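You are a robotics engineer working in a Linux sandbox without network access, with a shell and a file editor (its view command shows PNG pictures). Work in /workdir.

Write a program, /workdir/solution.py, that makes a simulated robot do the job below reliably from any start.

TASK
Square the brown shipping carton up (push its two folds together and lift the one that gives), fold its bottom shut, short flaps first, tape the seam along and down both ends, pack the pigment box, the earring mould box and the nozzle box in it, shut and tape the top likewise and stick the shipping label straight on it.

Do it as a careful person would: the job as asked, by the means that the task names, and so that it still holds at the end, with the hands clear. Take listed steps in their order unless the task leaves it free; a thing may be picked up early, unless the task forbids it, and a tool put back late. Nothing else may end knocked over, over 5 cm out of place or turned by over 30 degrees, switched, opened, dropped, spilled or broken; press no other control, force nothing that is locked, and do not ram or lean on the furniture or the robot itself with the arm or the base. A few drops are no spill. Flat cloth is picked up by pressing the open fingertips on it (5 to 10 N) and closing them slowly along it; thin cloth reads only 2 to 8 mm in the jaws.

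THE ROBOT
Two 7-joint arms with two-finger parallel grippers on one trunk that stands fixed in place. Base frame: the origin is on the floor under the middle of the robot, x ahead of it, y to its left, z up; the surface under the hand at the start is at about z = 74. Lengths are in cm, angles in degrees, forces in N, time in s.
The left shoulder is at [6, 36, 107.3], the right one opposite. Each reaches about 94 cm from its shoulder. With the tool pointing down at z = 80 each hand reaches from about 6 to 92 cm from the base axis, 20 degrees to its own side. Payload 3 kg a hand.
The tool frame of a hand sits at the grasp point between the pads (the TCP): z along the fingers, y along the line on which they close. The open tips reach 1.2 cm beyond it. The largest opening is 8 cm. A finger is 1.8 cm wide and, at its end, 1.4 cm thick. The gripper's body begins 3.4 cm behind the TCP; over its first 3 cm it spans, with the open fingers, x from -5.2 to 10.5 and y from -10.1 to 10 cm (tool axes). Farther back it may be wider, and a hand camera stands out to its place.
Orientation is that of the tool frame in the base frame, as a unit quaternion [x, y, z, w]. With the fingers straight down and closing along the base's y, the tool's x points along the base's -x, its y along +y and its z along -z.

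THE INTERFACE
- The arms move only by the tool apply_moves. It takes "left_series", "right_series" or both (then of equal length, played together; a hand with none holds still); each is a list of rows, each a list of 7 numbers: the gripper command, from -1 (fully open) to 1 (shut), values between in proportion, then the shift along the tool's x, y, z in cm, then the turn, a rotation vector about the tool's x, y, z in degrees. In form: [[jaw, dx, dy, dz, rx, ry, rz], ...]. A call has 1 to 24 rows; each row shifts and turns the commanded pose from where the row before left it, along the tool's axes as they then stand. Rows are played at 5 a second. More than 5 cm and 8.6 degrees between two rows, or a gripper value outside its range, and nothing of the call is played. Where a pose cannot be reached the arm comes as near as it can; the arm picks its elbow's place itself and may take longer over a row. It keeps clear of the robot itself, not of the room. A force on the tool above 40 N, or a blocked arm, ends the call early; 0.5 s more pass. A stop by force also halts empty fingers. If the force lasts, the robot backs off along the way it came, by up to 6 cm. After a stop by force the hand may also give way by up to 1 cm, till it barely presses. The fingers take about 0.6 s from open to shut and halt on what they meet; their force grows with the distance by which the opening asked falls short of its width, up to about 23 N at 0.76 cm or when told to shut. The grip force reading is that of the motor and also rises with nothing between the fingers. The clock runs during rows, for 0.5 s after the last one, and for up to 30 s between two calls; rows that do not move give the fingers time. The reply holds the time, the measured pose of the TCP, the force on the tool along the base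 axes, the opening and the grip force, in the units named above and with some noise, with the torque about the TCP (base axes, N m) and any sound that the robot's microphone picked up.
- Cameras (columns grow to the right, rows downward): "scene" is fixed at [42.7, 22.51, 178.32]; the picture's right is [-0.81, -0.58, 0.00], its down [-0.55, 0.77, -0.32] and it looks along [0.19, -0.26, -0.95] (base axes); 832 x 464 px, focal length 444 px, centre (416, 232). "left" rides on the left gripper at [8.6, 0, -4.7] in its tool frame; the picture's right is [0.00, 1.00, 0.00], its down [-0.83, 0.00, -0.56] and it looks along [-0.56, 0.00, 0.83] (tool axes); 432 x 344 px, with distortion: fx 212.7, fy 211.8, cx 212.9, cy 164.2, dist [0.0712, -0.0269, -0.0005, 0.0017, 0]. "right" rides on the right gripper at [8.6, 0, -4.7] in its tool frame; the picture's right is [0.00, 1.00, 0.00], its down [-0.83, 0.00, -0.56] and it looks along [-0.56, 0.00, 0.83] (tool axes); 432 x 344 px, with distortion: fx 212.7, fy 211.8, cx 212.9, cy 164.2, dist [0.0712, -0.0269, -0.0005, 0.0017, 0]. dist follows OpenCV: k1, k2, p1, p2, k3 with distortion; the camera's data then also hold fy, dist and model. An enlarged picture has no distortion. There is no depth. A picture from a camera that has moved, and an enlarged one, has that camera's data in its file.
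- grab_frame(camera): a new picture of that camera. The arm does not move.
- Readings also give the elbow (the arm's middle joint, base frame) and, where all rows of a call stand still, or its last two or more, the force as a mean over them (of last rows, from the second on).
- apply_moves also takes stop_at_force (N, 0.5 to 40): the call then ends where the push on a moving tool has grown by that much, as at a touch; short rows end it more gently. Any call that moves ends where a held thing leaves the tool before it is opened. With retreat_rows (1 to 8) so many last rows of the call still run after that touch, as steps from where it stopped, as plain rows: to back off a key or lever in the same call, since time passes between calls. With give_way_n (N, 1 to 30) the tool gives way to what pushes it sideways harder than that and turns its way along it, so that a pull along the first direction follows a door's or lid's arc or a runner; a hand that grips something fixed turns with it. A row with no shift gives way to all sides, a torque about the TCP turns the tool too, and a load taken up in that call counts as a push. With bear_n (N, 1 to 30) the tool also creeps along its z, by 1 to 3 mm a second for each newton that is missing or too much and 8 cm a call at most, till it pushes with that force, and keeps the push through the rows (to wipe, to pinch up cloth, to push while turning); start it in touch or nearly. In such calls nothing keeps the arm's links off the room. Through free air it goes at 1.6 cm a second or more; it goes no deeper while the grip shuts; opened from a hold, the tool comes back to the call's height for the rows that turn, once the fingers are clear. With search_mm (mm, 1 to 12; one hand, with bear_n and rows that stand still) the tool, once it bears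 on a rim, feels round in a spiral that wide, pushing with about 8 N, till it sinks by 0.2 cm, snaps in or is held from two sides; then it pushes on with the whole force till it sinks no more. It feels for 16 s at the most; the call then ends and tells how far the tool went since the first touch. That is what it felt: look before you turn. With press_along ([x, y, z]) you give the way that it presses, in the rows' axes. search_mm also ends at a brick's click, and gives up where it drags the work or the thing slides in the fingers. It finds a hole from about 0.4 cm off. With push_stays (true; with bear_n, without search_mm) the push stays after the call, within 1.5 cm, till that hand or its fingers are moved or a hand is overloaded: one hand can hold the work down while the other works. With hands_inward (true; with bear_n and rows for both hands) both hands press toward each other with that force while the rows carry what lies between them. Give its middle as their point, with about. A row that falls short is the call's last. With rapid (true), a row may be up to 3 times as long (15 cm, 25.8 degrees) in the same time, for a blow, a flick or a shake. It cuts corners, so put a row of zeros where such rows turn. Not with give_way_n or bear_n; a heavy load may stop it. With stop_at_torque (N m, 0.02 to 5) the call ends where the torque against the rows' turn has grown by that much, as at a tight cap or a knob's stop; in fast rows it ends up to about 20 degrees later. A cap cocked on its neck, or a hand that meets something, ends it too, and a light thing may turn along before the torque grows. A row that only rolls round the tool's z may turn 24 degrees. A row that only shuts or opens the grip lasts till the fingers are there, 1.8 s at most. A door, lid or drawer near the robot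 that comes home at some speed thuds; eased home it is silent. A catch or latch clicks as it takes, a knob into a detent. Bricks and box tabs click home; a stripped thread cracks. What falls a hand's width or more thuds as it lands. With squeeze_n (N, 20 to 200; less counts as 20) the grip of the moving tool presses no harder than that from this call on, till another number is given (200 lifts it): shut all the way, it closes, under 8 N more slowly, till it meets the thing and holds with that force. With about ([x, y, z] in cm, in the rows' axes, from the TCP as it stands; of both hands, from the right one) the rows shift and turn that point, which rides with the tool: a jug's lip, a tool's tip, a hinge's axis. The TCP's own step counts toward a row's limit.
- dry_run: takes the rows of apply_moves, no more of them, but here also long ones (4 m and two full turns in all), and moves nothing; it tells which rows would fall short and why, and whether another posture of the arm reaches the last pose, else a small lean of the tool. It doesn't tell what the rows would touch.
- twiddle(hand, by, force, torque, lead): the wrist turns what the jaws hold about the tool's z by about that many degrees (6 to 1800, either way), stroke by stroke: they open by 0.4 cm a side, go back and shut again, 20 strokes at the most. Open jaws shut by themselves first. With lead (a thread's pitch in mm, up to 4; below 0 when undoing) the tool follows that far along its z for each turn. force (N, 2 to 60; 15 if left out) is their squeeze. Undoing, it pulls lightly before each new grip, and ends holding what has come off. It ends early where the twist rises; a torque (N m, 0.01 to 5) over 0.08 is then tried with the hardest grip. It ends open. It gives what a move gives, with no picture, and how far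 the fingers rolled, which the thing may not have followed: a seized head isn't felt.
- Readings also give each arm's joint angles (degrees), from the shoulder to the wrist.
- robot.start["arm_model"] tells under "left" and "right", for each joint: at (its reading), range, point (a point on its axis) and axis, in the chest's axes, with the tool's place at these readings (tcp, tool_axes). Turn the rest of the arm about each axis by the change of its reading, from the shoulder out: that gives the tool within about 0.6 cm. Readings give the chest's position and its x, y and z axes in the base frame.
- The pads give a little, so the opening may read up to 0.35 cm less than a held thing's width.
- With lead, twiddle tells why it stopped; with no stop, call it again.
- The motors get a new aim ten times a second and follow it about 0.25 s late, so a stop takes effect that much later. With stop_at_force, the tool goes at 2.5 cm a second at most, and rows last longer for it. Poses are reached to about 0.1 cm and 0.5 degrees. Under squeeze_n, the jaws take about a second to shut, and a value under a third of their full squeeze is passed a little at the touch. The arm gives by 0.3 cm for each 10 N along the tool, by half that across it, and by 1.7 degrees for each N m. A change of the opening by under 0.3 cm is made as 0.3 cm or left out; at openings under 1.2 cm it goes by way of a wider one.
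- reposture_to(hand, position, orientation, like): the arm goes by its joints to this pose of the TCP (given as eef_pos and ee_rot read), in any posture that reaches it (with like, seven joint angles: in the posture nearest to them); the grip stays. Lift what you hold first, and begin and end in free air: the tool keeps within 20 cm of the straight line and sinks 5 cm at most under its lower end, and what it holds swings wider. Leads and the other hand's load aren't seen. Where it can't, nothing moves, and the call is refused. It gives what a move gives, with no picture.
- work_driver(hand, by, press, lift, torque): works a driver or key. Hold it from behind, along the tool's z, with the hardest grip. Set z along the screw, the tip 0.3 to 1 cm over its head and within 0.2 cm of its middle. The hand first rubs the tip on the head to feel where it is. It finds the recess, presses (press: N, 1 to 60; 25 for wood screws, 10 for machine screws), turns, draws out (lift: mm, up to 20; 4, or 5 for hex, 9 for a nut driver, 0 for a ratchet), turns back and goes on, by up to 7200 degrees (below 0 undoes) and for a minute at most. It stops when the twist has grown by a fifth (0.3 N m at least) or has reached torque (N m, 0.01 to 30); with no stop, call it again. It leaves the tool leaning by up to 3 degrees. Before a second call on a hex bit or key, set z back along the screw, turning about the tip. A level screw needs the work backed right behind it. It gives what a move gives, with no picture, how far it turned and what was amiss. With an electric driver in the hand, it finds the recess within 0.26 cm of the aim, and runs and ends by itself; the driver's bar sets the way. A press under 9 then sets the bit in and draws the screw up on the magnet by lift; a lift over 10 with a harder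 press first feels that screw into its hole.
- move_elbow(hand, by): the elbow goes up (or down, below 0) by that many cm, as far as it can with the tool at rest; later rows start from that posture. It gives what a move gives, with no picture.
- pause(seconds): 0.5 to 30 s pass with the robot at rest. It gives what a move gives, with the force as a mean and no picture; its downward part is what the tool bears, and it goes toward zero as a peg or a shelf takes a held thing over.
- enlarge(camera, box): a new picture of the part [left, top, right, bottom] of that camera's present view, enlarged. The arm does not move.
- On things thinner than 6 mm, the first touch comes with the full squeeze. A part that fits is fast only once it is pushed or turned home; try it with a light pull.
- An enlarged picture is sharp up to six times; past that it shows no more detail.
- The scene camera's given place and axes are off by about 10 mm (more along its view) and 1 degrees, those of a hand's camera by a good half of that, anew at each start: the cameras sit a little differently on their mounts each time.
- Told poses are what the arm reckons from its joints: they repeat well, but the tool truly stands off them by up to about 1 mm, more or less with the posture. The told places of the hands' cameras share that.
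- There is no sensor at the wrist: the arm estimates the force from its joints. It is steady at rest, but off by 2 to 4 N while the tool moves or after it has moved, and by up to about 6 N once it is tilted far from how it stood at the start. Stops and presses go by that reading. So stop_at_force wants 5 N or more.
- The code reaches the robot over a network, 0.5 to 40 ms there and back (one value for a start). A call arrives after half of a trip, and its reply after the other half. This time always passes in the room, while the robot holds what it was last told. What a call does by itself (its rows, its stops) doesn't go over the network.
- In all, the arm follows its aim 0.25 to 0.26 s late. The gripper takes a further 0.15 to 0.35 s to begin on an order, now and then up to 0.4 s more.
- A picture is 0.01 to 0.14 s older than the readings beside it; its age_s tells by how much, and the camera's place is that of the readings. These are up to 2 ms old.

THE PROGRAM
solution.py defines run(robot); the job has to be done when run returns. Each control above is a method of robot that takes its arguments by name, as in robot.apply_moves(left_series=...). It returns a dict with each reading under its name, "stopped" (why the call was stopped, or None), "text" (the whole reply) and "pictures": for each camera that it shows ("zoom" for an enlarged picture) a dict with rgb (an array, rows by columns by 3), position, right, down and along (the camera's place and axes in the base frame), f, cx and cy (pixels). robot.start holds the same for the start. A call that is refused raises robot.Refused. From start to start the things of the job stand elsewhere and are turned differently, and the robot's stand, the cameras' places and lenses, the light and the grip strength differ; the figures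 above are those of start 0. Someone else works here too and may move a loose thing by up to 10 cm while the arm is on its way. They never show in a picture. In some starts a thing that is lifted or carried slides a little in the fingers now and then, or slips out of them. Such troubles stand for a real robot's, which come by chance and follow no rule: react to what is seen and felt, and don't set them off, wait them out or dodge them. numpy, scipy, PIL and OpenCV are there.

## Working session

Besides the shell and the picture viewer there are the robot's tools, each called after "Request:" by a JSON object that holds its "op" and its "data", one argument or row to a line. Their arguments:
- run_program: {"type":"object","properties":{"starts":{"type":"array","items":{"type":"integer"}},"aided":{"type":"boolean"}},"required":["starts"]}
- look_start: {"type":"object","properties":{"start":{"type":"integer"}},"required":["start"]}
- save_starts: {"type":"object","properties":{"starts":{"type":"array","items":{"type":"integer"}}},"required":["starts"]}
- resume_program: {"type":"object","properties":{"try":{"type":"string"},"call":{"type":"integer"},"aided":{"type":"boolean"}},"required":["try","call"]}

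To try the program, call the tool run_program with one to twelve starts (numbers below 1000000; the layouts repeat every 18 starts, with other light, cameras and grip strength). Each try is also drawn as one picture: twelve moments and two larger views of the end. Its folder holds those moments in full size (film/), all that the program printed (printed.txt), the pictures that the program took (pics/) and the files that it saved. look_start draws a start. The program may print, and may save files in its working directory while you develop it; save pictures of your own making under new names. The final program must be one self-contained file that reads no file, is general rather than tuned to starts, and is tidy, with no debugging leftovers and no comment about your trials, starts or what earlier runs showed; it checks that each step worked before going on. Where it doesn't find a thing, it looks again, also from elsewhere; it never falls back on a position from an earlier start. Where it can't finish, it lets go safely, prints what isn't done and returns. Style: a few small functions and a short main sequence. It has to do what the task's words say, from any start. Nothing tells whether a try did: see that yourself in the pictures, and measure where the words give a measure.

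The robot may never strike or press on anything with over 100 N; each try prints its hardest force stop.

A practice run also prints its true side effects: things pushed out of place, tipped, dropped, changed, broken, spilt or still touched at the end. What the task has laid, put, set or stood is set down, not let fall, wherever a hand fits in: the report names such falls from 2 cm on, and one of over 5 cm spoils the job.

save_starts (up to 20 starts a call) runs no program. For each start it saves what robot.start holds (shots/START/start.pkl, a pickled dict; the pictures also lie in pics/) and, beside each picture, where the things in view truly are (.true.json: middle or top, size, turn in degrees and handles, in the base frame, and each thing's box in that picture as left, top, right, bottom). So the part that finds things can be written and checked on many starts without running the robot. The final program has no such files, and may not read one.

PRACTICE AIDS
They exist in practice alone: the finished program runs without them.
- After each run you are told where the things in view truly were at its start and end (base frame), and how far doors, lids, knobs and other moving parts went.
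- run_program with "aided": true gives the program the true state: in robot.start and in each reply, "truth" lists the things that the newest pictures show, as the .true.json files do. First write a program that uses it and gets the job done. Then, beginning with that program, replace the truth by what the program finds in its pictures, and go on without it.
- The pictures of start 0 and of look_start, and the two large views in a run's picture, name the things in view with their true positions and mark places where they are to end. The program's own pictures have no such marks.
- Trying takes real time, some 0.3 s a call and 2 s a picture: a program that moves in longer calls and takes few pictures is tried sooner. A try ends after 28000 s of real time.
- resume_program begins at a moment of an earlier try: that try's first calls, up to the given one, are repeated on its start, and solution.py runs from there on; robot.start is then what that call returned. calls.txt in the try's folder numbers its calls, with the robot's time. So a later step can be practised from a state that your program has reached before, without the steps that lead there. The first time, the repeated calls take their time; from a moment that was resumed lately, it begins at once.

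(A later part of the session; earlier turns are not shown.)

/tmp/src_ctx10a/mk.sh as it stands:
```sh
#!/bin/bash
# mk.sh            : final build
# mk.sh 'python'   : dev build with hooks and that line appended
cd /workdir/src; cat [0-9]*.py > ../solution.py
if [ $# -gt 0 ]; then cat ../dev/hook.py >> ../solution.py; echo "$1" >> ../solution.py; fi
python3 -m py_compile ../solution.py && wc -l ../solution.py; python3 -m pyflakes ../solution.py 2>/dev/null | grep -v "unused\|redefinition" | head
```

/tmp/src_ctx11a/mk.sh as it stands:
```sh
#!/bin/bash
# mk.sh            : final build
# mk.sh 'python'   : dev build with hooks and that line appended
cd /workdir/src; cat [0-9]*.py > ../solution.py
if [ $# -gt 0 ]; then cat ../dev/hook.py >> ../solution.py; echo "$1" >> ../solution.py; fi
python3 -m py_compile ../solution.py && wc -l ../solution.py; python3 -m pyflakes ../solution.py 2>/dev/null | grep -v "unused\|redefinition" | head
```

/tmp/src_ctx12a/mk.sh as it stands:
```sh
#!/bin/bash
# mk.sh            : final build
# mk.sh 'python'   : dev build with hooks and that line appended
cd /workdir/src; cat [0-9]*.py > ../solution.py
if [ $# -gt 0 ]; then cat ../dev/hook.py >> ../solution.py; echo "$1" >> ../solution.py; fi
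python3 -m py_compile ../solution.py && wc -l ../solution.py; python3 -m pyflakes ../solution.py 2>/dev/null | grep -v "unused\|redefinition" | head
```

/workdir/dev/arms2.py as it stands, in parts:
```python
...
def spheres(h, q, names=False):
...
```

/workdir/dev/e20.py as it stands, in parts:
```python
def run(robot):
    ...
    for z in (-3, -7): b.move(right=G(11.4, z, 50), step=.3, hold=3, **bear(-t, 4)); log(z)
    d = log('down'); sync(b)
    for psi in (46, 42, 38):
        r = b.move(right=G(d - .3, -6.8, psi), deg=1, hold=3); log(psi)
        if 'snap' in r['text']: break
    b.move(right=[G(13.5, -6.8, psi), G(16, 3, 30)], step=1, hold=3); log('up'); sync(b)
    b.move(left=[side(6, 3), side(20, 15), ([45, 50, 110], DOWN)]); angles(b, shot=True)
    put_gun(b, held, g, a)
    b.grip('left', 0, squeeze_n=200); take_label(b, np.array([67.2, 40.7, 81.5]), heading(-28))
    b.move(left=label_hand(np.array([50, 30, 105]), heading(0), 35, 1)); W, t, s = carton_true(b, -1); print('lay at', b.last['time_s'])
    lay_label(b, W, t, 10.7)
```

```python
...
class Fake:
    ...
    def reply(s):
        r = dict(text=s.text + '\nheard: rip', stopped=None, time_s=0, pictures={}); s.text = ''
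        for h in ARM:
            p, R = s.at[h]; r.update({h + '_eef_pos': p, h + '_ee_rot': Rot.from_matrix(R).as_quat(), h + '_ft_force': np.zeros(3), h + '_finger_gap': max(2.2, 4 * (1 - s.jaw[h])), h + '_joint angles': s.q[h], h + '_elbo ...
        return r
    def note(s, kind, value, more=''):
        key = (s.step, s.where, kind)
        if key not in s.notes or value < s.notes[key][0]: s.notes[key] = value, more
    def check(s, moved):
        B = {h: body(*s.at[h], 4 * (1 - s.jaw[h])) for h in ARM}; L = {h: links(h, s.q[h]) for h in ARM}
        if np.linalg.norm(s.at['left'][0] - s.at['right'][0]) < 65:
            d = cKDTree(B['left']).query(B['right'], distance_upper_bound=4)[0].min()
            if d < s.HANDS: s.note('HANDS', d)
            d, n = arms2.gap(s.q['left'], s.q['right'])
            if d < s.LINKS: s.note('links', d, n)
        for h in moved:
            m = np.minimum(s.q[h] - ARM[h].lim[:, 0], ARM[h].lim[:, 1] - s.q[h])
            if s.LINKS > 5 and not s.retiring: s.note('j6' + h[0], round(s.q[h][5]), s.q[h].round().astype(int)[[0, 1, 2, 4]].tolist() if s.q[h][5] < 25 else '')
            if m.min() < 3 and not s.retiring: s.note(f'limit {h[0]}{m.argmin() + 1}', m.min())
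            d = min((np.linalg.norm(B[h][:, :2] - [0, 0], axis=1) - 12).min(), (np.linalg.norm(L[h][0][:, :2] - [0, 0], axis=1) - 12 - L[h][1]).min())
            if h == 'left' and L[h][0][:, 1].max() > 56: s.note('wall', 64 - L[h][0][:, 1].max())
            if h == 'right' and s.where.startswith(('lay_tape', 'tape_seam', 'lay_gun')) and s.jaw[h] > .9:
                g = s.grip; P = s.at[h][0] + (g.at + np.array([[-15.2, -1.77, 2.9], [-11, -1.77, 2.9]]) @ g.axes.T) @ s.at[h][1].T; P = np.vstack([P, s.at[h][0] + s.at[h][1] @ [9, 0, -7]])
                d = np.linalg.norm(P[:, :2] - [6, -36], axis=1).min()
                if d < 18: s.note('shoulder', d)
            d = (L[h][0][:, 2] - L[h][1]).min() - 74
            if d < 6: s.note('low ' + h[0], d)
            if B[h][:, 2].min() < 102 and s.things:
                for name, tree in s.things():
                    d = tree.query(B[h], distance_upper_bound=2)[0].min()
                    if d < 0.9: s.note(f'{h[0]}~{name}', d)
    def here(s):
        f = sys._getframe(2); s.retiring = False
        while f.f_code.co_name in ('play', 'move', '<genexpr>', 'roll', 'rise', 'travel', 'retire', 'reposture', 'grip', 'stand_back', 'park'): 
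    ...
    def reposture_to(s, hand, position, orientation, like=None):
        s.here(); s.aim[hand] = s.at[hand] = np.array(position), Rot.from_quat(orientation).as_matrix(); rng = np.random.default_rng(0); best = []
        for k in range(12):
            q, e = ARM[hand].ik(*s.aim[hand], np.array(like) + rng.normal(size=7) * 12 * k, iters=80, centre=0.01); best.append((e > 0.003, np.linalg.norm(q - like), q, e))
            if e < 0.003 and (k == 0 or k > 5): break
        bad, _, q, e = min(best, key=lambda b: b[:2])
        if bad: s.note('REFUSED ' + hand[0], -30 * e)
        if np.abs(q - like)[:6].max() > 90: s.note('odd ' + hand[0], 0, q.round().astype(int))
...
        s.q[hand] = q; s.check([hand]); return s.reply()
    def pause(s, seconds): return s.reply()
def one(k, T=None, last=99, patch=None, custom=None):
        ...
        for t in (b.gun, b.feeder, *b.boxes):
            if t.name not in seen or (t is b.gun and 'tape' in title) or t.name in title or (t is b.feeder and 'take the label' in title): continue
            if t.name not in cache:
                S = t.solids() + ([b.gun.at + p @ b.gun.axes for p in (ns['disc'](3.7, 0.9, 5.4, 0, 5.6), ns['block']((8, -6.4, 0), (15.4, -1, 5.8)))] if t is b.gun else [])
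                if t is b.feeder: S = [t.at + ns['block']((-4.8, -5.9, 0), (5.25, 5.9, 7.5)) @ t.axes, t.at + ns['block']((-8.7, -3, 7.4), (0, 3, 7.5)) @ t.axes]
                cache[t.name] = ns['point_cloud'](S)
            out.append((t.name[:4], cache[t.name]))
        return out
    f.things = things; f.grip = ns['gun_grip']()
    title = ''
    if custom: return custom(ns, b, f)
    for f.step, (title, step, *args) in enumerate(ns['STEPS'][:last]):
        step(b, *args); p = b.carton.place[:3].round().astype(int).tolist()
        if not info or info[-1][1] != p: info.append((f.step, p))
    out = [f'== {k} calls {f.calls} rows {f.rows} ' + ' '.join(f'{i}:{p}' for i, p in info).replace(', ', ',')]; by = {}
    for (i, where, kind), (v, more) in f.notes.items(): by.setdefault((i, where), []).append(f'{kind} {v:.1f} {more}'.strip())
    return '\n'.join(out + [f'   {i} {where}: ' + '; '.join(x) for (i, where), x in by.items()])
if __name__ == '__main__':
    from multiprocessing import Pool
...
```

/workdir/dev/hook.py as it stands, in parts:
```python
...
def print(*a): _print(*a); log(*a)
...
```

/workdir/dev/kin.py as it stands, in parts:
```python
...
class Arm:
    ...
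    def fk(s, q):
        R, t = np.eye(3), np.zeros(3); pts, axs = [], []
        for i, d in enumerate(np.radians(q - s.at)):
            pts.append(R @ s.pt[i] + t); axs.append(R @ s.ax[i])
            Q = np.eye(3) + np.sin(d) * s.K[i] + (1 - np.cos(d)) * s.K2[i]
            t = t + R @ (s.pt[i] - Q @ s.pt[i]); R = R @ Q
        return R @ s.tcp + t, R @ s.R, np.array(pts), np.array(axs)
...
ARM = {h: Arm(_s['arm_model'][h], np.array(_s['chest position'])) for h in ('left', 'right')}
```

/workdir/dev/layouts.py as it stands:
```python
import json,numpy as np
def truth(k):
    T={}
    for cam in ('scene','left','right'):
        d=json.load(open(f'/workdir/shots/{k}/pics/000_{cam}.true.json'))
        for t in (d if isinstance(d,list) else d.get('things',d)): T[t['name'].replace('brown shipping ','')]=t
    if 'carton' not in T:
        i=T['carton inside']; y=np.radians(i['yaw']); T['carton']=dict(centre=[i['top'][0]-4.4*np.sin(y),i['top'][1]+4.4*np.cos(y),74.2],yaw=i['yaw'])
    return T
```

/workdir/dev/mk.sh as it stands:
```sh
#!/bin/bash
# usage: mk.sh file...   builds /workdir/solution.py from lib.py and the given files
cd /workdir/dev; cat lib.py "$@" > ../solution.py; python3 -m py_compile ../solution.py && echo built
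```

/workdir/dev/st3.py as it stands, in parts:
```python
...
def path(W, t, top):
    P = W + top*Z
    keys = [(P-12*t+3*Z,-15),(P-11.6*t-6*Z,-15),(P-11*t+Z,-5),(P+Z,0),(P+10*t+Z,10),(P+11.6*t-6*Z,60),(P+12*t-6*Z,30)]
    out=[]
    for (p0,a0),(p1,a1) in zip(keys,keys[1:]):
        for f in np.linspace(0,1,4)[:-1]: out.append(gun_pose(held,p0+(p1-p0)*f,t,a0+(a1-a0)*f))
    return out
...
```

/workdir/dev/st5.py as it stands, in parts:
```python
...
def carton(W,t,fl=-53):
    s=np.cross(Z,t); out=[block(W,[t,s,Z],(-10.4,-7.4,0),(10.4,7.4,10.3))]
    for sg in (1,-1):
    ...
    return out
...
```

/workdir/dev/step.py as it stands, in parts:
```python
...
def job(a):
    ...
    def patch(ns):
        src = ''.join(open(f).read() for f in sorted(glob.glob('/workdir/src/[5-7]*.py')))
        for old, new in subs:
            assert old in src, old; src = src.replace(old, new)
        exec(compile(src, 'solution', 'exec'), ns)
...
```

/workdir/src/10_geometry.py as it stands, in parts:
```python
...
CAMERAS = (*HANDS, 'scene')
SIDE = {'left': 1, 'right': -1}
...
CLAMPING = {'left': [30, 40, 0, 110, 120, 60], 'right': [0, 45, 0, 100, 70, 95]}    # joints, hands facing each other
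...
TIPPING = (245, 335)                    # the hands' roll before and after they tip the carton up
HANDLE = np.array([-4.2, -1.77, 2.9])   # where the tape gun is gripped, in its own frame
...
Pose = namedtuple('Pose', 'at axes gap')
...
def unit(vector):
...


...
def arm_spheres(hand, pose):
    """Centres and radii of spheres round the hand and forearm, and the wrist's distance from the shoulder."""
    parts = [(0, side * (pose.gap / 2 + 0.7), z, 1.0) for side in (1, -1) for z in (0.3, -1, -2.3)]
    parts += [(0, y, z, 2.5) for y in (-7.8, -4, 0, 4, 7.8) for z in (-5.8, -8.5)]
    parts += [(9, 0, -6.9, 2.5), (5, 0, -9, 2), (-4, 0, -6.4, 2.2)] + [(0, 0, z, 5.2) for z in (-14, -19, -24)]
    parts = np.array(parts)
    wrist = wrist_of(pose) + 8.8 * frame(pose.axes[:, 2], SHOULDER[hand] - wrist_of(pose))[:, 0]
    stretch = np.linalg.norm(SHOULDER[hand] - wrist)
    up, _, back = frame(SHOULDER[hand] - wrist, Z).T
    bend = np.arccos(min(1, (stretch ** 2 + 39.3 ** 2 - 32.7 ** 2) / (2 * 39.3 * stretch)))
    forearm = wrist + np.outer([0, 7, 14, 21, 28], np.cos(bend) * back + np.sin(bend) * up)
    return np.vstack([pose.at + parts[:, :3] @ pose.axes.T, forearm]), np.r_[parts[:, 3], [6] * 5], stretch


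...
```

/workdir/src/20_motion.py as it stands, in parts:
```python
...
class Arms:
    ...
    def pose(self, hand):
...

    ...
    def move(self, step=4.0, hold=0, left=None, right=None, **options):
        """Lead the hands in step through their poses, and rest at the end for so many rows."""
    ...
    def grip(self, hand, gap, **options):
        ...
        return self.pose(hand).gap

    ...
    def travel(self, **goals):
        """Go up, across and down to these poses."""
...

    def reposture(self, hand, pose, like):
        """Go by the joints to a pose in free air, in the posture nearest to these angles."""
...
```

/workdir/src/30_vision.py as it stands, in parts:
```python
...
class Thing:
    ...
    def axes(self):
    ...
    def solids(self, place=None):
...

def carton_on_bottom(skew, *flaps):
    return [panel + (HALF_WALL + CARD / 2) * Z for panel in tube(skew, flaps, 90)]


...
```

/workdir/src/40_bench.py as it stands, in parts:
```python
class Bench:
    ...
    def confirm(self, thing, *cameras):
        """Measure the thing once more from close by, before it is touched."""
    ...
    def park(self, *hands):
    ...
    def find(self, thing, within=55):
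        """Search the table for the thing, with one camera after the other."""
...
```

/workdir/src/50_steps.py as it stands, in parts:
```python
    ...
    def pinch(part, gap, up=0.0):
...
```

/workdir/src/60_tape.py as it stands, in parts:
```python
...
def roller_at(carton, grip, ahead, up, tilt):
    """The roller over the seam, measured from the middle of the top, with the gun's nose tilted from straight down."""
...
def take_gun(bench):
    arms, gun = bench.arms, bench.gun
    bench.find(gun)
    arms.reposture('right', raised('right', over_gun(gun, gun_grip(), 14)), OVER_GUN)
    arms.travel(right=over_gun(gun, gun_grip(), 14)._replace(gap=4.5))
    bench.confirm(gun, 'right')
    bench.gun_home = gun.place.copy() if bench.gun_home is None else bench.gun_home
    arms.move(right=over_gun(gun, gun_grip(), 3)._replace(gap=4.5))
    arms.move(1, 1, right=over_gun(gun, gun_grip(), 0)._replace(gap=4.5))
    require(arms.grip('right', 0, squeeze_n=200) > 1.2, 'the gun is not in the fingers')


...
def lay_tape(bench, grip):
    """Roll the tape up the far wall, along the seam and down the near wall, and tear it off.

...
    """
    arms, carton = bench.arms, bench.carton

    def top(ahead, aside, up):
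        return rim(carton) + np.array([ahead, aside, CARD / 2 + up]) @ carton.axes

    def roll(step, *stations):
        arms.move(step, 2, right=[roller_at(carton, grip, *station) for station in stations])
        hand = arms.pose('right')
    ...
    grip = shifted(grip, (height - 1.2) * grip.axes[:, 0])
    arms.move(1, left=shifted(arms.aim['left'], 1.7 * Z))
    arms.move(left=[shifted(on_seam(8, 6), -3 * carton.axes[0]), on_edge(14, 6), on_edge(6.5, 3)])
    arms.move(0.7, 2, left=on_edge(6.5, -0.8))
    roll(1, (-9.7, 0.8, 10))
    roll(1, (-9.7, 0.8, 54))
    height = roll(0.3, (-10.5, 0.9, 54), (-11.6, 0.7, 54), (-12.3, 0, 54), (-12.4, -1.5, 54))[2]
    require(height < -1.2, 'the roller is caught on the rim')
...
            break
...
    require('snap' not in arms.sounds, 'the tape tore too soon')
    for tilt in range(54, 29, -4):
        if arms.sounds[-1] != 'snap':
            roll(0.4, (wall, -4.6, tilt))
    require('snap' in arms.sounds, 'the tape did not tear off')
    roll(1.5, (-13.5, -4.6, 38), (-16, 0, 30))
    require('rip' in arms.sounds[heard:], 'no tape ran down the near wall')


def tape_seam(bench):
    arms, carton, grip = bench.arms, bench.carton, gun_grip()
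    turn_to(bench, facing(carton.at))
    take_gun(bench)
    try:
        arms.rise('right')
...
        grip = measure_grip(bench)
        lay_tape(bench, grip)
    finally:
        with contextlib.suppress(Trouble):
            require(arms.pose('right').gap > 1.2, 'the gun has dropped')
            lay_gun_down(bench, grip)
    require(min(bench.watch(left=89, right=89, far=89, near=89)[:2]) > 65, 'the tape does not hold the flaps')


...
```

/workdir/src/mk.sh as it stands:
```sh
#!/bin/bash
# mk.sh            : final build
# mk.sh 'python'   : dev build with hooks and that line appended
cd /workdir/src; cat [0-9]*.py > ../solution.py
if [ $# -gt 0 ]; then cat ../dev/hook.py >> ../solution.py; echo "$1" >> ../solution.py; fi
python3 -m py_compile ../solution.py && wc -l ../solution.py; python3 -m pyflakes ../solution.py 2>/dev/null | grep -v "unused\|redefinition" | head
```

```bash
cd /workdir; cat > /tmp/e.py <<'EOF'
import sys; sys.path.insert(0,'dev'); from ed import sub
sub('60', """    heard = len(arms.sounds)
    for ahead in np.arange(-11, -9.4, 0.3):
        wall = roll(0.3, (ahead, -1.5, 54))[0] + 0.5
        if wall < ahead + 0.27:
            break
    roll(0.4, (wall, -1.5, 54), (wall, -3, 54))
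""", """    heard, gap = len(arms.sounds), arms.pose('right').gap
    for wall in np.arange(-11, -9.4, 0.25):
        roll(0.3, (wall, -1.5, 54))
        if arms.pose('right').gap > gap + 0.045:
            break
    roll(0.4, (wall, -3, 54))
""")
sub('60', """    The arm gives where the roller presses, so its reading tells where the wall and the top really are.
""", """    The arm and the fingers give where the roller presses, so their readings tell where the card really is.
""")
sub('10', "TAPING = [10, 45, 35, 100, -65, 42, 85]  # joints, the right elbow out of the left arm's way\n",
 "OVER_GUN = [10, 45, 35, 100, -65, 42, 85]\nTAPING = [-50, 40, 65, 90, 30, 85, 60]  # joints, the right elbow out of the left arm's way\n")
sub('60', "14)), TAPING)", "14)), OVER_GUN)")
sub('60', """        arms.move(3, 2, right=roller_at(carton, grip, 14, 8, 10))
""", """        arms.move(3, right=roller_at(carton, grip, 14, 8, 10))
        arms.reposture('right', arms.aim['right'], TAPING)
""")
s=open('dev/ghost.py').read()
s=s.replace("        s.q[hand] = q; s.check([hand]); return s.reply()", """        if s.where.startswith('tape_seam'):
            P = np.array([(lambda p, R: p + R @ (s.grip.at + s.grip.axes @ [14.15, -5.05, 2.9]))(*ARM[hand].fk(x)[:2]) for x in np.linspace(s.q[hand], q, 11)]); d = P - P[0]
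            s.note('swing', 0, str(d[np.linalg.norm(d, axis=1).argmax()].round(1)) + str(q.round().astype(int)))
        s.q[hand] = q; s.check([hand]); return s.reply()""")
open('dev/ghost.py','w').write(s)
EOF
python3 /tmp/e.py; src/mk.sh; cd dev; OMP_NUM_THREADS=1 timeout 550 python3 ghost.py 1 17 10 14 6 15 > /tmp/g.txt 2>&1; grep -v "shoulder 1[5-9]" /tmp/g.txt | cut -c1-150
```

```text
1317 ../solution.py
== 1 calls 426 rows 2898 0:[36,-17,-73] 1:[39,-29,-73] 2:[36,-22,90] 3:[43,-22,18] 8:[42,-22,45] 10:[42,-22,5] 12:[39,-9,5] 15:[45,-24,18] 19:[44,-24,
   0 lookout:635: SHORT r -2.2 [  8 -61  10 173   9  67 -22]; limit r4 1.0
   8 tape_seam:1085: swing 0.0 [-2.7 -0.5 -7.9][-54  33  75 102  36  95  58]
   19 tape_seam:1085: swing 0.0 [-4.  -0.7 -7.9][-53  37  69 105  33  89  54]
   22 bend_left_wrist:1199: limit l7 2.0
   22 stick_label:1253: SHORT r -2.7 [ -5 -39   8 173  50  36 -91]; limit r4 1.0; HANDS 1.6
   22 stick_label:1254: HANDS 1.1
   22 stick_label:1257: HANDS 1.7
== 17 calls 400 rows 2789 0:[44,3,-83] 1:[45,-9,-83] 2:[49,-12,90] 3:[50,-12,18] 8:[49,-13,39] 10:[49,-13,17] 15:[52,-16,18] 19:[51,-17,34] 21:[51,-17
   8 tape_seam:1085: swing 0.0 [-1.7  0.1 -4.2][-33  45  67  85  32  86  68]
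   19 tape_seam:1085: swing 0.0 [-2.1  0.  -4.1][-37  47  64  89  30  82  63]
== 10 calls 410 rows 2970 0:[52,-30,-55] 1:[56,-35,-55] 2:[60,-38,90] 3:[53,-26,18] 8:[52,-26,25] 10:[52,-26,12] 12:[53,-31,12] 13:[53,-46,0] 15:[59,-
   0 lookout:635: HANDS 1.4
   0 survey:680: HANDS 1.4
   1 square_up:723: links 3.0 l7-hub
   1 square_up:724: links 3.0 l7-hub
   1 square_up:726: links 3.0 l7-hub
   2 flip:792: limit l7 2.2
   8 tape_seam:1085: swing 0.0 [-1.9  0.5 -5.1][-50  41  66  88  35  88  66]
   19 tape_seam:1085: swing 0.0 [-2.   0.4 -4. ][-36  51  60  81  32  75  67]
== 14 calls 369 rows 2652 0:[63,-21,-108] 1:[61,-27,-108] 2:[58,-26,90] 3:[58,-18,18] 8:[57,-18,18] 14:[58,-28,18] 15:[58,-18,18] 19:[57,-18,18]
   8 tape_seam:1085: swing 0.0 [-0.3  0.2 -0.9][-38  46  63  79  34  78  71]
   19 tape_seam:1085: swing 0.0 [-0.4  0.1 -0.7][-38  49  61  84  33  74  66]
== 6 calls 393 rows 2865 0:[67,-24,-100] 2:[67,-25,90] 3:[63,-19,16] 8:[62,-20,16] 12:[63,-41,7] 13:[63,-21,7] 14:[63,-16,7] 15:[63,-19,16] 19:[62,-20
   1 square_up:721: l~tape 0.1
   2 flip:792: limit l7 1.0; SHORT l -1.0 [  7  40  21  86  87  66 118]; limit r7 2.5
   8 tape_seam:1085: swing 0.0 [-0.2  0.1 -0.5][-30  54  58  62  30  83  76]
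   19 tape_seam:1085: swing 0.0 [-0.3  0.1 -0.5][-31  56  57  68  29  78  70]
== 15 calls 404 rows 2867 0:[54,-3,-112] 1:[49,-14,-112] 2:[53,-12,90] 3:[54,-12,18] 8:[54,-12,32] 10:[54,-12,21] 12:[48,-20,21] 15:[58,-16,18] 19:[58
   1 square_up:718: l~tape 0.3
   1 square_up:719: l~tape 0.2
   1 square_up:720: l~tape 0.7
   1 square_up:721: l~tape 0.7
   8 tape_seam:1085: swing 0.0 [-1.2  0.2 -2.8][-29  48  64  77  31  83  72]
   19 tape_seam:1085: swing 0.0 [-1.3  0.3 -2.5][-32  53  60  77  30  78  68]
```

```bash
cd /workdir; cat > /tmp/e.py <<'EOF'
import sys; sys.path.insert(0,'dev'); from ed import sub
sub('60', """        arms.move(3, right=roller_at(carton, grip, 14, 8, 10))
        arms.reposture('right', arms.aim['right'], TAPING)
""", """        arms.reposture('right', roller_at(carton, grip, 14, 8, 10), TAPING)
""")
s=open('dev/ghost.py').read()
s=s.replace("""s.note('swing', 0, str(d[np.linalg.norm(d, axis=1).argmax()].round(1)) + str(q.round().astype(int)))""", """s.note('swing', 0, str((P[1::2] - P[-1]).round().astype(int).tolist()).replace(' ', ''))""")
open('dev/ghost.py','w').write(s)
EOF
python3 /tmp/e.py; src/mk.sh; cd dev; OMP_NUM_THREADS=1 timeout 550 python3 ghost.py 1 17 10 14 6 15 > /tmp/g.txt 2>&1; grep "==\|tape_seam\|lay_tape" /tmp/g.txt | grep -v "shoulder 1[5-9]"| cut -c1-110
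```

```text
1316 ../solution.py
== 1 calls 424 rows 2872 0:[36,-17,-73] 1:[39,-29,-73] 2:[36,-22,90] 3:[43,-22,18] 8:[42,-22,45] 10:[42,-22,5]
   8 tape_seam:1084: swing 0.0 [[6,13,3],[6,6,-5],[3,1,-11],[0,0,-11],[-1,0,-5]]
   19 tape_seam:1084: swing 0.0 [[4,16,9],[4,8,0],[1,2,-7],[-1,0,-9],[-1,1,-5]]
== 17 calls 398 rows 2763 0:[44,3,-83] 1:[45,-9,-83] 2:[49,-12,90] 3:[50,-12,18] 8:[49,-13,39] 10:[49,-13,17] 
   8 tape_seam:1084: swing 0.0 [[13,18,2],[12,10,-7],[8,5,-10],[4,3,-9],[1,1,-4]]
   19 tape_seam:1084: swing 0.0 [[11,23,8],[10,13,-2],[7,7,-7],[3,3,-7],[1,1,-3]]
== 10 calls 408 rows 2942 0:[52,-30,-55] 1:[56,-35,-55] 2:[60,-38,90] 3:[53,-26,18] 8:[52,-26,25] 10:[52,-26,1
   8 tape_seam:1084: swing 0.0 [[6,21,3],[5,12,-5],[3,7,-9],[0,4,-9],[0,2,-4]]
   19 tape_seam:1084: swing 0.0 [[0,16,10],[0,10,1],[-1,6,-4],[-2,4,-6],[-1,2,-3]]
== 14 calls 367 rows 2622 0:[63,-21,-108] 1:[61,-27,-108] 2:[58,-26,90] 3:[58,-18,18] 8:[57,-18,18] 14:[58,-28
   8 tape_seam:1084: swing 0.0 [[13,14,4],[11,7,-1],[8,3,-5],[4,1,-6],[1,0,-3]]
   19 tape_seam:1084: swing 0.0 [[13,14,11],[11,7,3],[8,2,-2],[4,1,-4],[1,0,-2]]
== 6 calls 391 rows 2835 0:[67,-24,-100] 2:[67,-25,90] 3:[63,-19,16] 8:[62,-20,16] 12:[63,-41,7] 13:[63,-21,7]
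   8 tape_seam:1084: swing 0.0 [[17,12,4],[15,6,-2],[10,2,-5],[6,1,-6],[2,0,-3]]
   19 tape_seam:1084: swing 0.0 [[17,12,10],[15,6,3],[10,2,-2],[6,1,-4],[2,0,-2]]
== 15 calls 402 rows 2839 0:[54,-3,-112] 1:[49,-14,-112] 2:[53,-12,90] 3:[54,-12,18] 8:[54,-12,32] 10:[54,-12,
   8 tape_seam:1084: swing 0.0 [[13,13,3],[10,7,-5],[7,3,-9],[3,2,-9],[1,1,-4]]
   19 tape_seam:1084: swing 0.0 [[8,18,9],[7,11,0],[4,6,-5],[2,3,-6],[0,1,-3]]
```

```bash
cd /workdir; cat > /tmp/e.py <<'EOF'
import sys; sys.path.insert(0,'dev'); from ed import sub
sub('60', """        arms.reposture('right', roller_at(carton, grip, 14, 8, 10), TAPING)
""", """        arms.move(3, 2, right=roller_at(carton, grip, 14, 8, 10))
""")
sub('10', "OVER_GUN = [10, 45, 35, 100, -65, 42, 85]\nTAPING = [-50, 40, 65, 90, 30, 85, 60]  #", "TAPING = [-35, 45, 85, 105, -55, 70, 65]    #")
sub('60', "14)), OVER_GUN)", "14)), TAPING)")
s=open('dev/ghost.py').read()
s=s.replace("            if d < 6: s.note('low ' + h[0], d)\n", """            if d < 6: s.note('low ' + h[0], d)
            if d < 26 and s.things:
                c = s.bench.carton; key = c.place.tobytes()
                if getattr(s, 'ckey', None) != key: s.ckey, s.ctree = key, s.cloud(c.solids())
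                C, r, n = arms2.spheres(h, s.q[h]); d = s.ctree.query(C)[0] - r
                if d.min() < 3: s.note(h[0] + 'arm~carton', d.min(), n[d.argmin()])
""")
s=s.replace("f.things = things; f.grip", "f.bench = b; f.cloud = ns['point_cloud']; f.things = things; f.grip")
open('dev/ghost.py','w').write(s)
EOF
python3 /tmp/e.py; src/mk.sh; cd dev; for k in 1 17 6; do python3 tr.py $k 8 take_gun tape_seam | sed -n '4p;7p' | cut -c1-100; done; OMP_NUM_THREADS=1 timeout 550 python3 ghost.py > /tmp/g.txt 2>&1; grep "==\|tape_seam\|lay_tape\|arm~\|gun" /tmp/g.txt | grep -v "shoulder 1[5-9]"| cut -c1-70
```

```text
1315 ../solution.py
take_gun:988 [ 36  36  17 121 -62  27 109] [ 25. -19. 128.] [40. 10. 77.] | [-20 -47 -11 157  -8  69
tape_seam:1083 [ 13  13  -8  99  59 115  44] [ 21. -34. 136.] [ 53. -12. 118.] | [-20 -47 -11 157  -
take_gun:988 [ 36  66  27  66 -53  51  85] [ 30. -14. 113.] [55. 25. 77.] | [-20 -47 -11 157  -8  69
tape_seam:1083 [-10  29  31  83  54  98  58] [ 28. -36. 131.] [ 61.  -3. 118.] | [-20 -47 -11 157  -
take_gun:988 [  7  70  36  66 -60  44  55] [ 37. -27. 112.] [76.  3. 77.] | [-20 -47 -11 157  -8  69
tape_seam:1083 [-26  50  50  62  37  85  73] [ 34. -43. 124.] [ 76. -15. 118.] | [-20 -47 -11 157  -
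== 0 calls 368 rows 2648 0:[59,-2,-77] 1:[62,-13,-77] 2:[59,-23,90] 3:
   2 flip:786: larm~carton 1.5 l7
   12 take_box:1149: rarm~carton 2.2 hub
   12 take_box:1150: rarm~carton 0.5 hub
   13 lower_into:1166: rarm~carton 2.7 l7
   14 take_box:1149: larm~carton 2.1 hub
   14 take_box:1150: larm~carton 0.1 hub
   14 lower_into:1166: larm~carton 2.7 l7
== 1 calls 423 rows 2904 0:[36,-17,-73] 1:[39,-29,-73] 2:[36,-22,90] 3
   8 lay_tape:1043: links 1.8 l7-elbow
   8 lay_tape:1045: links 0.9 l7-elbow
   13 lower_into:1166: rarm~carton 2.7 l7
   14 take_box:1150: rarm~carton 2.1 hub
   14 lower_into:1166: rarm~carton 2.6 l7
== 2 calls 386 rows 2784 0:[53,-8,-101] 1:[51,-19,-101] 2:[49,-14,90] 
   13 lower_into:1166: rarm~carton 2.7 l7
   14 lower_into:1166: rarm~carton 2.6 l7
== 3 calls 370 rows 2737 0:[64,-24,-89] 1:[64,-27,-89] 2:[61,-36,90] 3
   2 flip:786: larm~carton 1.9 l7
   12 take_box:1150: rarm~carton 3.0 l7
   13 lower_into:1166: rarm~carton 2.7 l7
   14 lower_into:1166: rarm~carton 2.8 l7
== 4 calls 366 rows 2622 0:[58,-15,-77] 1:[61,-27,-77] 2:[59,-16,90] 3
   2 flip:786: rarm~carton 0.3 l7
   12 take_box:1150: rarm~carton 2.3 hub
   13 take_box:1149: rarm~carton -0.0 hub
   13 take_box:1150: rarm~carton -1.9 hub
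   13 lower_into:1162: rarm~carton 1.6 hub
   13 lower_into:1166: rarm~carton 2.7 l7
   14 take_box:1149: larm~carton -0.3 hub
   14 take_box:1150: larm~carton -1.9 hub
   14 lower_into:1162: larm~carton 1.3 hub
   14 lower_into:1166: larm~carton 2.8 l7
== 5 calls 376 rows 2736 0:[61,-16,-76] 1:[64,-28,-76] 2:[60,-21,90] 3
   2 flip:786: rarm~carton 2.7 l7
   13 lower_into:1166: rarm~carton 2.7 l7
   14 take_box:1150: rarm~carton 2.2 hub; r~tape 0.5
== 6 calls 391 rows 2869 0:[67,-24,-100] 2:[67,-25,90] 3:[63,-19,16] 8
   8 take_gun:988: rarm~carton 2.4 l6
   13 take_box:1149: rarm~carton 0.1 hub
   13 take_box:1150: rarm~carton -1.7 hub
   13 lower_into:1162: rarm~carton 1.7 hub
   13 lower_into:1166: rarm~carton 2.7 l7
   14 take_box:1149: rarm~carton 0.4 hub
   14 take_box:1150: rarm~carton -0.9 hub
   14 lower_into:1162: rarm~carton 1.9 hub
   14 lower_into:1166: rarm~carton 2.6 l7
== 7 calls 365 rows 2631 0:[58,-7,-101] 1:[55,-18,-101] 2:[53,-21,90] 
   13 take_box:1150: rarm~carton 2.6 hub
   14 lower_into:1166: rarm~carton 2.6 l7
== 8 calls 406 rows 2905 0:[56,-13,-75] 1:[59,-24,-75] 2:[54,-30,90] 3
   12 take_box:1150: rarm~carton 2.2 l6; r~nozz 0.8
   13 take_box:1150: rarm~carton 2.1 hub
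   13 lower_into:1166: rarm~carton 2.7 l7
   14 take_box:1150: rarm~carton 2.3 hub
   14 lower_into:1166: rarm~carton 2.6 l7
== 9 calls 375 rows 2731 0:[58,-15,-102] 1:[55,-27,-102] 2:[53,-18,90]
   2 flip:786: rarm~carton 1.2 l7
   12 take_box:1150: rarm~carton 2.9 hub
   13 take_box:1150: rarm~carton 2.1 hub
   13 lower_into:1166: rarm~carton 2.7 l7
   14 lower_into:1166: rarm~carton 2.6 l7
== 10 calls 408 rows 2974 0:[52,-30,-55] 1:[56,-35,-55] 2:[60,-38,90] 
   13 lower_into:1166: rarm~carton 2.7 l7
   14 lower_into:1166: rarm~carton 2.6 l7
== 11 calls 365 rows 2614 0:[57,-11,-97] 1:[56,-23,-97] 2:[53,-24,90] 
   13 lower_into:1166: rarm~carton 2.7 l7
   14 take_box:1149: larm~carton 1.5 hub
   14 take_box:1150: larm~carton -0.4 hub
   14 lower_into:1162: larm~carton 2.9 hub
   14 lower_into:1166: larm~carton 2.8 l7
== 12 calls 386 rows 2779 0:[52,-11,-86] 1:[53,-23,-86] 2:[51,-16,90] 
   12 take_box:1149: rarm~carton 2.5 hub
   12 take_box:1150: rarm~carton 0.7 hub
   13 lower_into:1166: rarm~carton 2.7 l7
   14 take_box:1150: rarm~carton 1.5 hub; r~tape 0.7
   14 lower_into:1166: rarm~carton 2.8 l7
== 13 calls 405 rows 2905 0:[55,-21,-66] 1:[59,-32,-66] 2:[54,-25,90] 
   2 flip:786: rarm~carton 2.8 l7
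   8 take_gun:988: r~labe 0.5
   8 lay_gun_down:998: r~labe 0.5
   13 lower_into:1166: rarm~carton 2.7 l7
   14 lower_into:1166: rarm~carton 2.6 l7
   19 take_gun:988: r~labe 0.5
   19 lay_gun_down:998: r~labe 0.5
== 14 calls 367 rows 2656 0:[63,-21,-108] 1:[61,-27,-108] 2:[58,-26,90
   8 take_gun:988: rarm~carton 1.2 l6
   13 take_box:1149: rarm~carton 2.7 hub
   13 take_box:1150: rarm~carton 1.0 hub
   13 lower_into:1166: rarm~carton 2.7 l7
== 15 calls 401 rows 2874 0:[54,-3,-112] 1:[49,-14,-112] 2:[53,-12,90]
   12 take_box:1149: larm~carton 1.3 hub
   12 take_box:1150: larm~carton -0.7 hub
   12 lower_into:1162: larm~carton 2.9 hub
   13 lower_into:1166: rarm~carton 2.7 l7
   14 lower_into:1166: rarm~carton 2.6 l7
== 16 calls 392 rows 2798 0:[60,-20,-96] 1:[58,-32,-96] 2:[56,-25,90] 
   8 take_gun:988: rarm~carton 1.7 l6
   12 take_box:1149: larm~carton -0.7 hub
   12 take_box:1150: larm~carton -2.6 hub; l~tape 0.8
   12 lower_into:1162: larm~carton 0.9 hub
   13 take_box:1149: rarm~carton 2.3 hub
   13 take_box:1150: rarm~carton 0.4 hub
   13 lower_into:1166: rarm~carton 2.7 l7
== 17 calls 396 rows 2802 0:[44,3,-83] 1:[45,-9,-83] 2:[49,-12,90] 3:[
   13 lower_into:1166: rarm~carton 2.7 l7
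   14 lower_into:1166: rarm~carton 2.6 l7
```

```bash
cd /workdir; cat > /tmp/e.py <<'EOF'
import sys; sys.path.insert(0,'dev'); from ed import sub
sub('60', """        arms.move(3, 2, right=roller_at(carton, grip, 14, 8, 10))
""", """        arms.move(3, right=roller_at(carton, grip, 14, 8, 10))
        for joints in np.linspace(arms.readings['right_joint angles'], TAPING, 4)[1:]:
            arms.reposture('right', roller_at(carton, grip, 14, 8, 10), joints.tolist())
""")
sub('10', "TAPING = [-35, 45, 85, 105, -55, 70, 65]    #", "TAPING = [-50, 45, 65, 90, 0, 75, 65]   #")
sub('10', """    return np.vstack([pose.at + parts[:, :3] @ pose.axes.T, forearm]), np.r_[parts[:, 3], [6] * 5], stretch
""", """    bulge = forearm[:2] + 8 * SIDE[hand] * unit(np.cross(back, pose.axes[:, 2]))
    return np.vstack([pose.at + parts[:, :3] @ pose.axes.T, bulge, forearm]), np.r_[parts[:, 3], 5, 4, [6] * 5], stretch
""")
s=open('dev/ghost.py').read()
s=s.replace("""s.note('swing', 0, str((P[1::2] - P[-1]).round().astype(int).tolist()).replace(' ', ''))""", """d[:, 2].min() < -1.5 and s.note('swing', d[:, 2].min())""").replace("if d.min() < 3: s.note(h[0] + 'arm", "if d.min() < 1: s.note(h[0] + 'arm")
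open('dev/ghost.py','w').write(s)
EOF
python3 /tmp/e.py; src/mk.sh; cd dev; cat > /tmp/t.py <<'EOF'
import sys; sys.path[:0]=['/workdir/dev','/workdir']
import numpy as np, arms2, solution as S
from kin import ARM
np.set_printoptions(precision=1, suppress=True)
for h,q in (('right',[10,30,0,110,0,40,0]),('left',[10,30,0,110,0,40,0]),('right',[13,57,34,83,-60,45,81]),('right',[-47,26,63,100,43,99,54]),('right',[10,50,0,70,0,90,0]),('right',[10,40,0,120,0,5,0]),('left',[10,40,20,110,-30,25,0]), ('right',[0, 45, 0, 100, 70, 95,0])):
    p,R=ARM[h].fk(np.array(q,float))[:2]; c,r,n=arms2.spheres(h,q); C=S.arm_spheres(h,S.Pose(p,R,8))[0]
    print(h,q, c[n.index('hub')], C[-7], '|', c[n.index('l6')], C[-5], c[n.index('fore')+3], C[-2])
EOF
python3 /tmp/t.py
```

```text
1318 ../solution.py
right [10, 30, 0, 110, 0, 40, 0] [ 57.7 -18.8 106.4] [ 57.7 -18.8 106.4] | [ 59.1 -26.6 106.4] [ 59.1 -26.6 106.4] [ 45.8 -29.  122.5] [ 42.8 -29.5 119.3]
left [10, 30, 0, 110, 0, 40, 0] [ 57.7  18.8 106.4] [ 57.7  18.8 106.4] | [ 59.1  26.6 106.4] [ 59.1  26.6 106.4] [ 45.8  29.  122.5] [ 42.8  29.5 119.3]
right [13, 57, 34, 83, -60, 45, 81] [49.3  3.9 97.5] [47.6  9.8 96.8] | [ 56.6   1.7 100. ] [52.9  4.  98.7] [ 47.9 -12.2 113.1] [ 39.8  -7.1 110.8]
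right [-47, 26, 63, 100, 43, 99, 54] [ 61.3 -28.1 134.5] [ 58.1 -32.3 130.6] | [ 60.  -31.9 127.6] [ 60.4 -33.5 123. ] [ 41.9 -39.5 134.9] [ 40.4 -34.4 129.5]
right [10, 50, 0, 70, 0, 90, 0] [ 70.5 -16.5 109.2] [ 70.5 -16.5 109.2] | [ 71.9 -24.4 109.2] [ 71.9 -24.4 109.2] [ 53.9 -27.5 119.7] [ 52.2 -27.9 115.7]
right [10, 40, 0, 120, 0, 5, 0] [ 51.4 -19.9  92.9] [ 51.4 -19.9  92.9] | [ 52.8 -27.7  92.9] [ 52.8 -27.8  92.9] [ 45.7 -29.  112.7] [ 41.8 -29.7 110.7]
left [10, 40, 20, 110, -30, 25, 0] [47.   6.3 98.4] [47.1  2.1 98.7] | [53.2 11.3 98.9] [51.2  9.  98.8] [ 44.9  19.6 116.3] [ 38.9  16.3 114.1]
right [0, 45, 0, 100, 70, 95, 0] [ 69.1 -33.3 101.4] [ 61.9 -36.  100.1] | [ 62.9 -36.   97.1] [ 59.8 -37.7  92.5] [ 50.9 -36.  114.3] [ 46.4 -37.3 108.7]
```

```bash
cd /workdir/dev; OMP_NUM_THREADS=1 timeout 570 python3 ghost.py > /tmp/g.txt 2>&1; grep -v "shoulder 1[5-9]\|square_up" /tmp/g.txt | sed 's/ 0:.* 3:/ 3:/' | cut -c1-150
```

```text
== 0 calls 386 rows 2754 3:[59,-17,18] 8:[58,-17,18] 12:[58,-29,18] 13:[58,-24,18] 15:[59,-17,18] 19:[58,-17,18]
== 1 calls 430 rows 2898 3:[43,-22,18] 8:[42,-22,45] 10:[42,-22,5] 12:[39,-9,5] 15:[45,-24,18] 19:[44,-24,40] 21:[44,-24,18]
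   0 lookout:635: SHORT r -2.2 [  8 -61  10 173   9  67 -22]; limit r4 1.0
   22 bend_left_wrist:1200: limit l7 2.0
   22 stick_label:1254: SHORT r -2.7 [ -5 -39   8 173  50  36 -91]; limit r4 1.0; HANDS 1.6
   22 stick_label:1255: HANDS 1.1
   22 stick_label:1258: HANDS 1.7
== 2 calls 394 rows 2776 3:[57,-16,18] 8:[56,-17,25] 12:[53,-14,25] 14:[49,-14,25] 15:[59,-16,18] 19:[58,-17,18]
== 3 calls 377 rows 2733 3:[61,-20,17] 8:[60,-21,17] 13:[61,-45,2] 15:[61,-16,18] 19:[60,-17,18]
   2 flip:792: limit l7 1.6
   15 bring:851: links 2.6 hand-bar
== 4 calls 384 rows 2695 3:[59,-16,18] 8:[58,-16,18] 13:[57,-7,18] 14:[57,-17,18] 15:[59,-16,18] 19:[58,-16,18]
   2 flip:787: rarm~carton 0.3 l7
   14 take_box:1153: larm~carton 0.7 hub
== 5 calls 383 rows 2731 3:[60,-17,18] 8:[59,-17,18] 12:[60,-8,18] 14:[60,-28,18] 15:[60,-17,18] 19:[59,-17,18]
   14 take_box:1153: r~tape 0.5
== 6 calls 403 rows 2951 3:[63,-19,16] 8:[62,-20,16] 12:[63,-41,7] 13:[63,-16,7] 14:[63,-51,-3] 15:[63,-19,16] 19:[62,-20,16]
   2 flip:792: limit l7 1.0; SHORT l -1.0 [  7  40  21  86  87  66 118]; limit r7 2.5
   14 bring:854: limit r7 1.9
   15 bring:851: links 0.2 hand-bar
== 7 calls 372 rows 2625 3:[59,-15,18] 8:[58,-16,18] 12:[53,-13,18] 15:[59,-15,18] 19:[58,-16,18]
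== 8 calls 413 rows 2900 3:[56,-18,18] 8:[56,-18,26] 12:[58,-30,19] 13:[54,-10,19] 15:[56,-18,18] 19:[56,-18,26] 21:[56,-18,18]
   12 take_box:1153: r~nozz 0.8
== 9 calls 382 rows 2726 3:[57,-16,18] 8:[57,-17,25] 12:[57,-32,16] 15:[59,-16,18] 19:[58,-16,18]
   22 stick_label:1254: HANDS 0.7
   22 stick_label:1255: HANDS 0.8
   22 stick_label:1258: HANDS 1.4
== 10 calls 414 rows 2970 3:[53,-26,18] 8:[52,-26,25] 10:[52,-26,12] 12:[53,-31,12] 13:[53,-46,0] 15:[59,-18,18] 19:[58,-18,18]
   0 lookout:635: HANDS 1.4
   0 survey:680: HANDS 1.4
   2 flip:792: limit l7 2.2
== 11 calls 370 rows 2607 3:[58,-16,18] 8:[58,-16,23] 15:[59,-16,18]
== 12 calls 394 rows 2773 3:[58,-16,18] 8:[58,-16,23] 12:[53,-18,23] 13:[53,-13,23] 15:[59,-16,18]
   12 take_box:1153: rarm~carton 0.7 hub
   14 take_box:1153: r~tape 0.7
== 13 calls 412 rows 2900 3:[58,-17,18] 12:[54,-17,18] 14:[54,-22,18] 15:[58,-15,18] 19:[58,-15,24] 21:[58,-15,18]
   8 take_gun:989: r~labe 0.5
   8 lay_gun_down:999: r~labe 0.5
   19 take_gun:989: r~labe 0.5
   19 lay_gun_down:999: r~labe 0.5
== 14 calls 385 rows 2736 3:[58,-18,18] 8:[57,-18,18] 13:[58,-13,18] 14:[58,-28,18] 15:[58,-18,18] 19:[57,-18,18]
== 15 calls 410 rows 2866 3:[54,-12,18] 8:[54,-12,32] 10:[54,-12,21] 12:[48,0,21] 15:[58,-16,18] 19:[58,-16,24] 21:[58,-16,18]
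== 16 calls 381 rows 2682 3:[56,-17,18] 8:[55,-17,27] 12:[56,-27,23] 13:[56,-17,23] 19:[55,-17,23]
== 17 calls 404 rows 2789 3:[50,-12,18] 8:[49,-13,39] 10:[49,-13,17] 15:[52,-16,18] 19:[51,-17,34] 21:[51,-17,18]
```

```bash
cd /workdir; cat > /tmp/e.py <<'EOF'
import sys; sys.path.insert(0,'dev'); from ed import sub
sub('50', """    arms.travel(right=pinch(0, 4, 8))
    bench.confirm(carton, *CAMERAS)
    bench.park('left')
""", """    bench.park('left')
    arms.travel(right=pinch(0, 4, 8))
    bench.confirm(carton, *CAMERAS)
""")
EOF
python3 /tmp/e.py; cd dev; cat > s2.py <<'EOF'
"""label steps for a layout at several carton places"""
import sys, glob, numpy as np, ghost
from multiprocessing import Pool
def job(a):
    k, place, subs = a
    def patch(ns):
        src = ''.join(open(f).read() for f in sorted(glob.glob('/workdir/src/[5-7]*.py')))
        for old, new in subs:
            assert old in src, old; src = src.replace(old, new)
        exec(compile(src, 'solution', 'exec'), ns); ns['swivel'] = lambda *a: None
    def custom(ns, b, f):
        b.find(b.gun); b.find(b.feeder); b.boxes = []; b.first_middle = np.array([*place[:2], 74.])
        b.carton.parts, b.carton.place = ns['carton_on_bottom'], np.array([*place, 90, 90, 90, 90, 90], float); b.carton.name = 'label'; f.things = None
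        ns['take_label'](b); f.notes = {}; f.HANDS = 3; ns['stick_label'](b)
        best = {}
        for (i, w, kk), (v, m) in f.notes.items():
            if kk not in best or v < best[kk][0]: best[kk] = v, w.split(':')[0][:4] + w.split(':')[1], m
        return f'{k} {place} {b.label_grip} ' + '; '.join(f'{kk} {v:.1f} @{w} {m}'.strip() for kk, (v, w, m) in sorted(best.items()))
    return ghost.one(k, patch=patch, custom=custom)
def go(jobs):
    with Pool(2) as p:
        for t in p.imap(job, jobs): print(t[:170], flush=True)
if __name__ == '__main__':
    go([(k, (59, -16, 18), ()) for k in range(18)] + [(1, (x, y, w), ()) for x, y in ((45, -16), (50, -16), (45, -10)) for w in (5, 18, 30)])
EOF
OMP_NUM_THREADS=1 python3 s2.py
```

```text
0 (59, -16, 18) (1, (0, 180)) HANDS 2.9 @stic590
1 (59, -16, 18) (-1, (55, 0)) HANDS 1.1 @stic591; limit l7 1.0 @bend536; wall 4.5 @stic595
2 (59, -16, 18) (1, (-15, 180)) HANDS 2.7 @stic590
3 (59, -16, 18) (1, (15, 0)) HANDS 1.9 @stic590
4 (59, -16, 18) (1, (15, 0)) HANDS 1.9 @stic590
5 (59, -16, 18) (1, (15, 0)) HANDS 1.9 @stic590
6 (59, -16, 18) (1, (15, 0)) HANDS 1.9 @stic590
7 (59, -16, 18) (1, (0, 0)) HANDS 2.9 @stic590
8 (59, -16, 18) (1, (0, 0)) HANDS 2.9 @stic590
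9 (59, -16, 18) (1, (30, 0)) HANDS 0.7 @stic590
10 (59, -16, 18) (1, (-30, 180)) HANDS 2.1 @stic590
11 (59, -16, 18) (1, (-15, 180)) HANDS 2.7 @stic590
12 (59, -16, 18) (1, (-15, 180)) HANDS 2.7 @stic590
13 (59, -16, 18) (1, (15, 0)) HANDS 1.9 @stic590
14 (59, -16, 18) (1, (0, 0)) HANDS 2.9 @stic590
15 (59, -16, 18) (1, (-30, 180)) HANDS 2.1 @stic590
16 (59, -16, 18) (1, (0, 0)) HANDS 2.9 @stic590
17 (59, -16, 18) (1, (-30, 180)) HANDS 2.1 @stic590
1 (45, -16, 5) (-1, (55, 0)) HANDS 1.1 @stic591; SHORT r -2.3 @stic590 [ -3 -42  39 173  73  29 -69]; limit l7 2.5 @bend536; limit r4 1.0 @stic590
1 (45, -16, 18) (-1, (55, 0)) HANDS 1.1 @stic591; limit r4 1.0 @stic590
1 (45, -16, 30) (-1, (55, 0)) HANDS 1.1 @stic591
1 (50, -16, 5) (-1, (55, 0)) HANDS 1.1 @stic591; limit l7 1.0 @bend536
1 (50, -16, 18) (-1, (55, 0)) HANDS 1.1 @stic591; limit l7 2.1 @bend536
1 (50, -16, 30) (-1, (55, 0)) HANDS 1.1 @stic591
1 (45, -10, 5) (-1, (55, 0)) HANDS 1.1 @stic591; limit r4 1.9 @stic590
1 (45, -10, 18) (-1, (55, 0)) HANDS 1.1 @stic591
1 (45, -10, 30) (-1, (55, 0)) HANDS 1.1 @stic591
```

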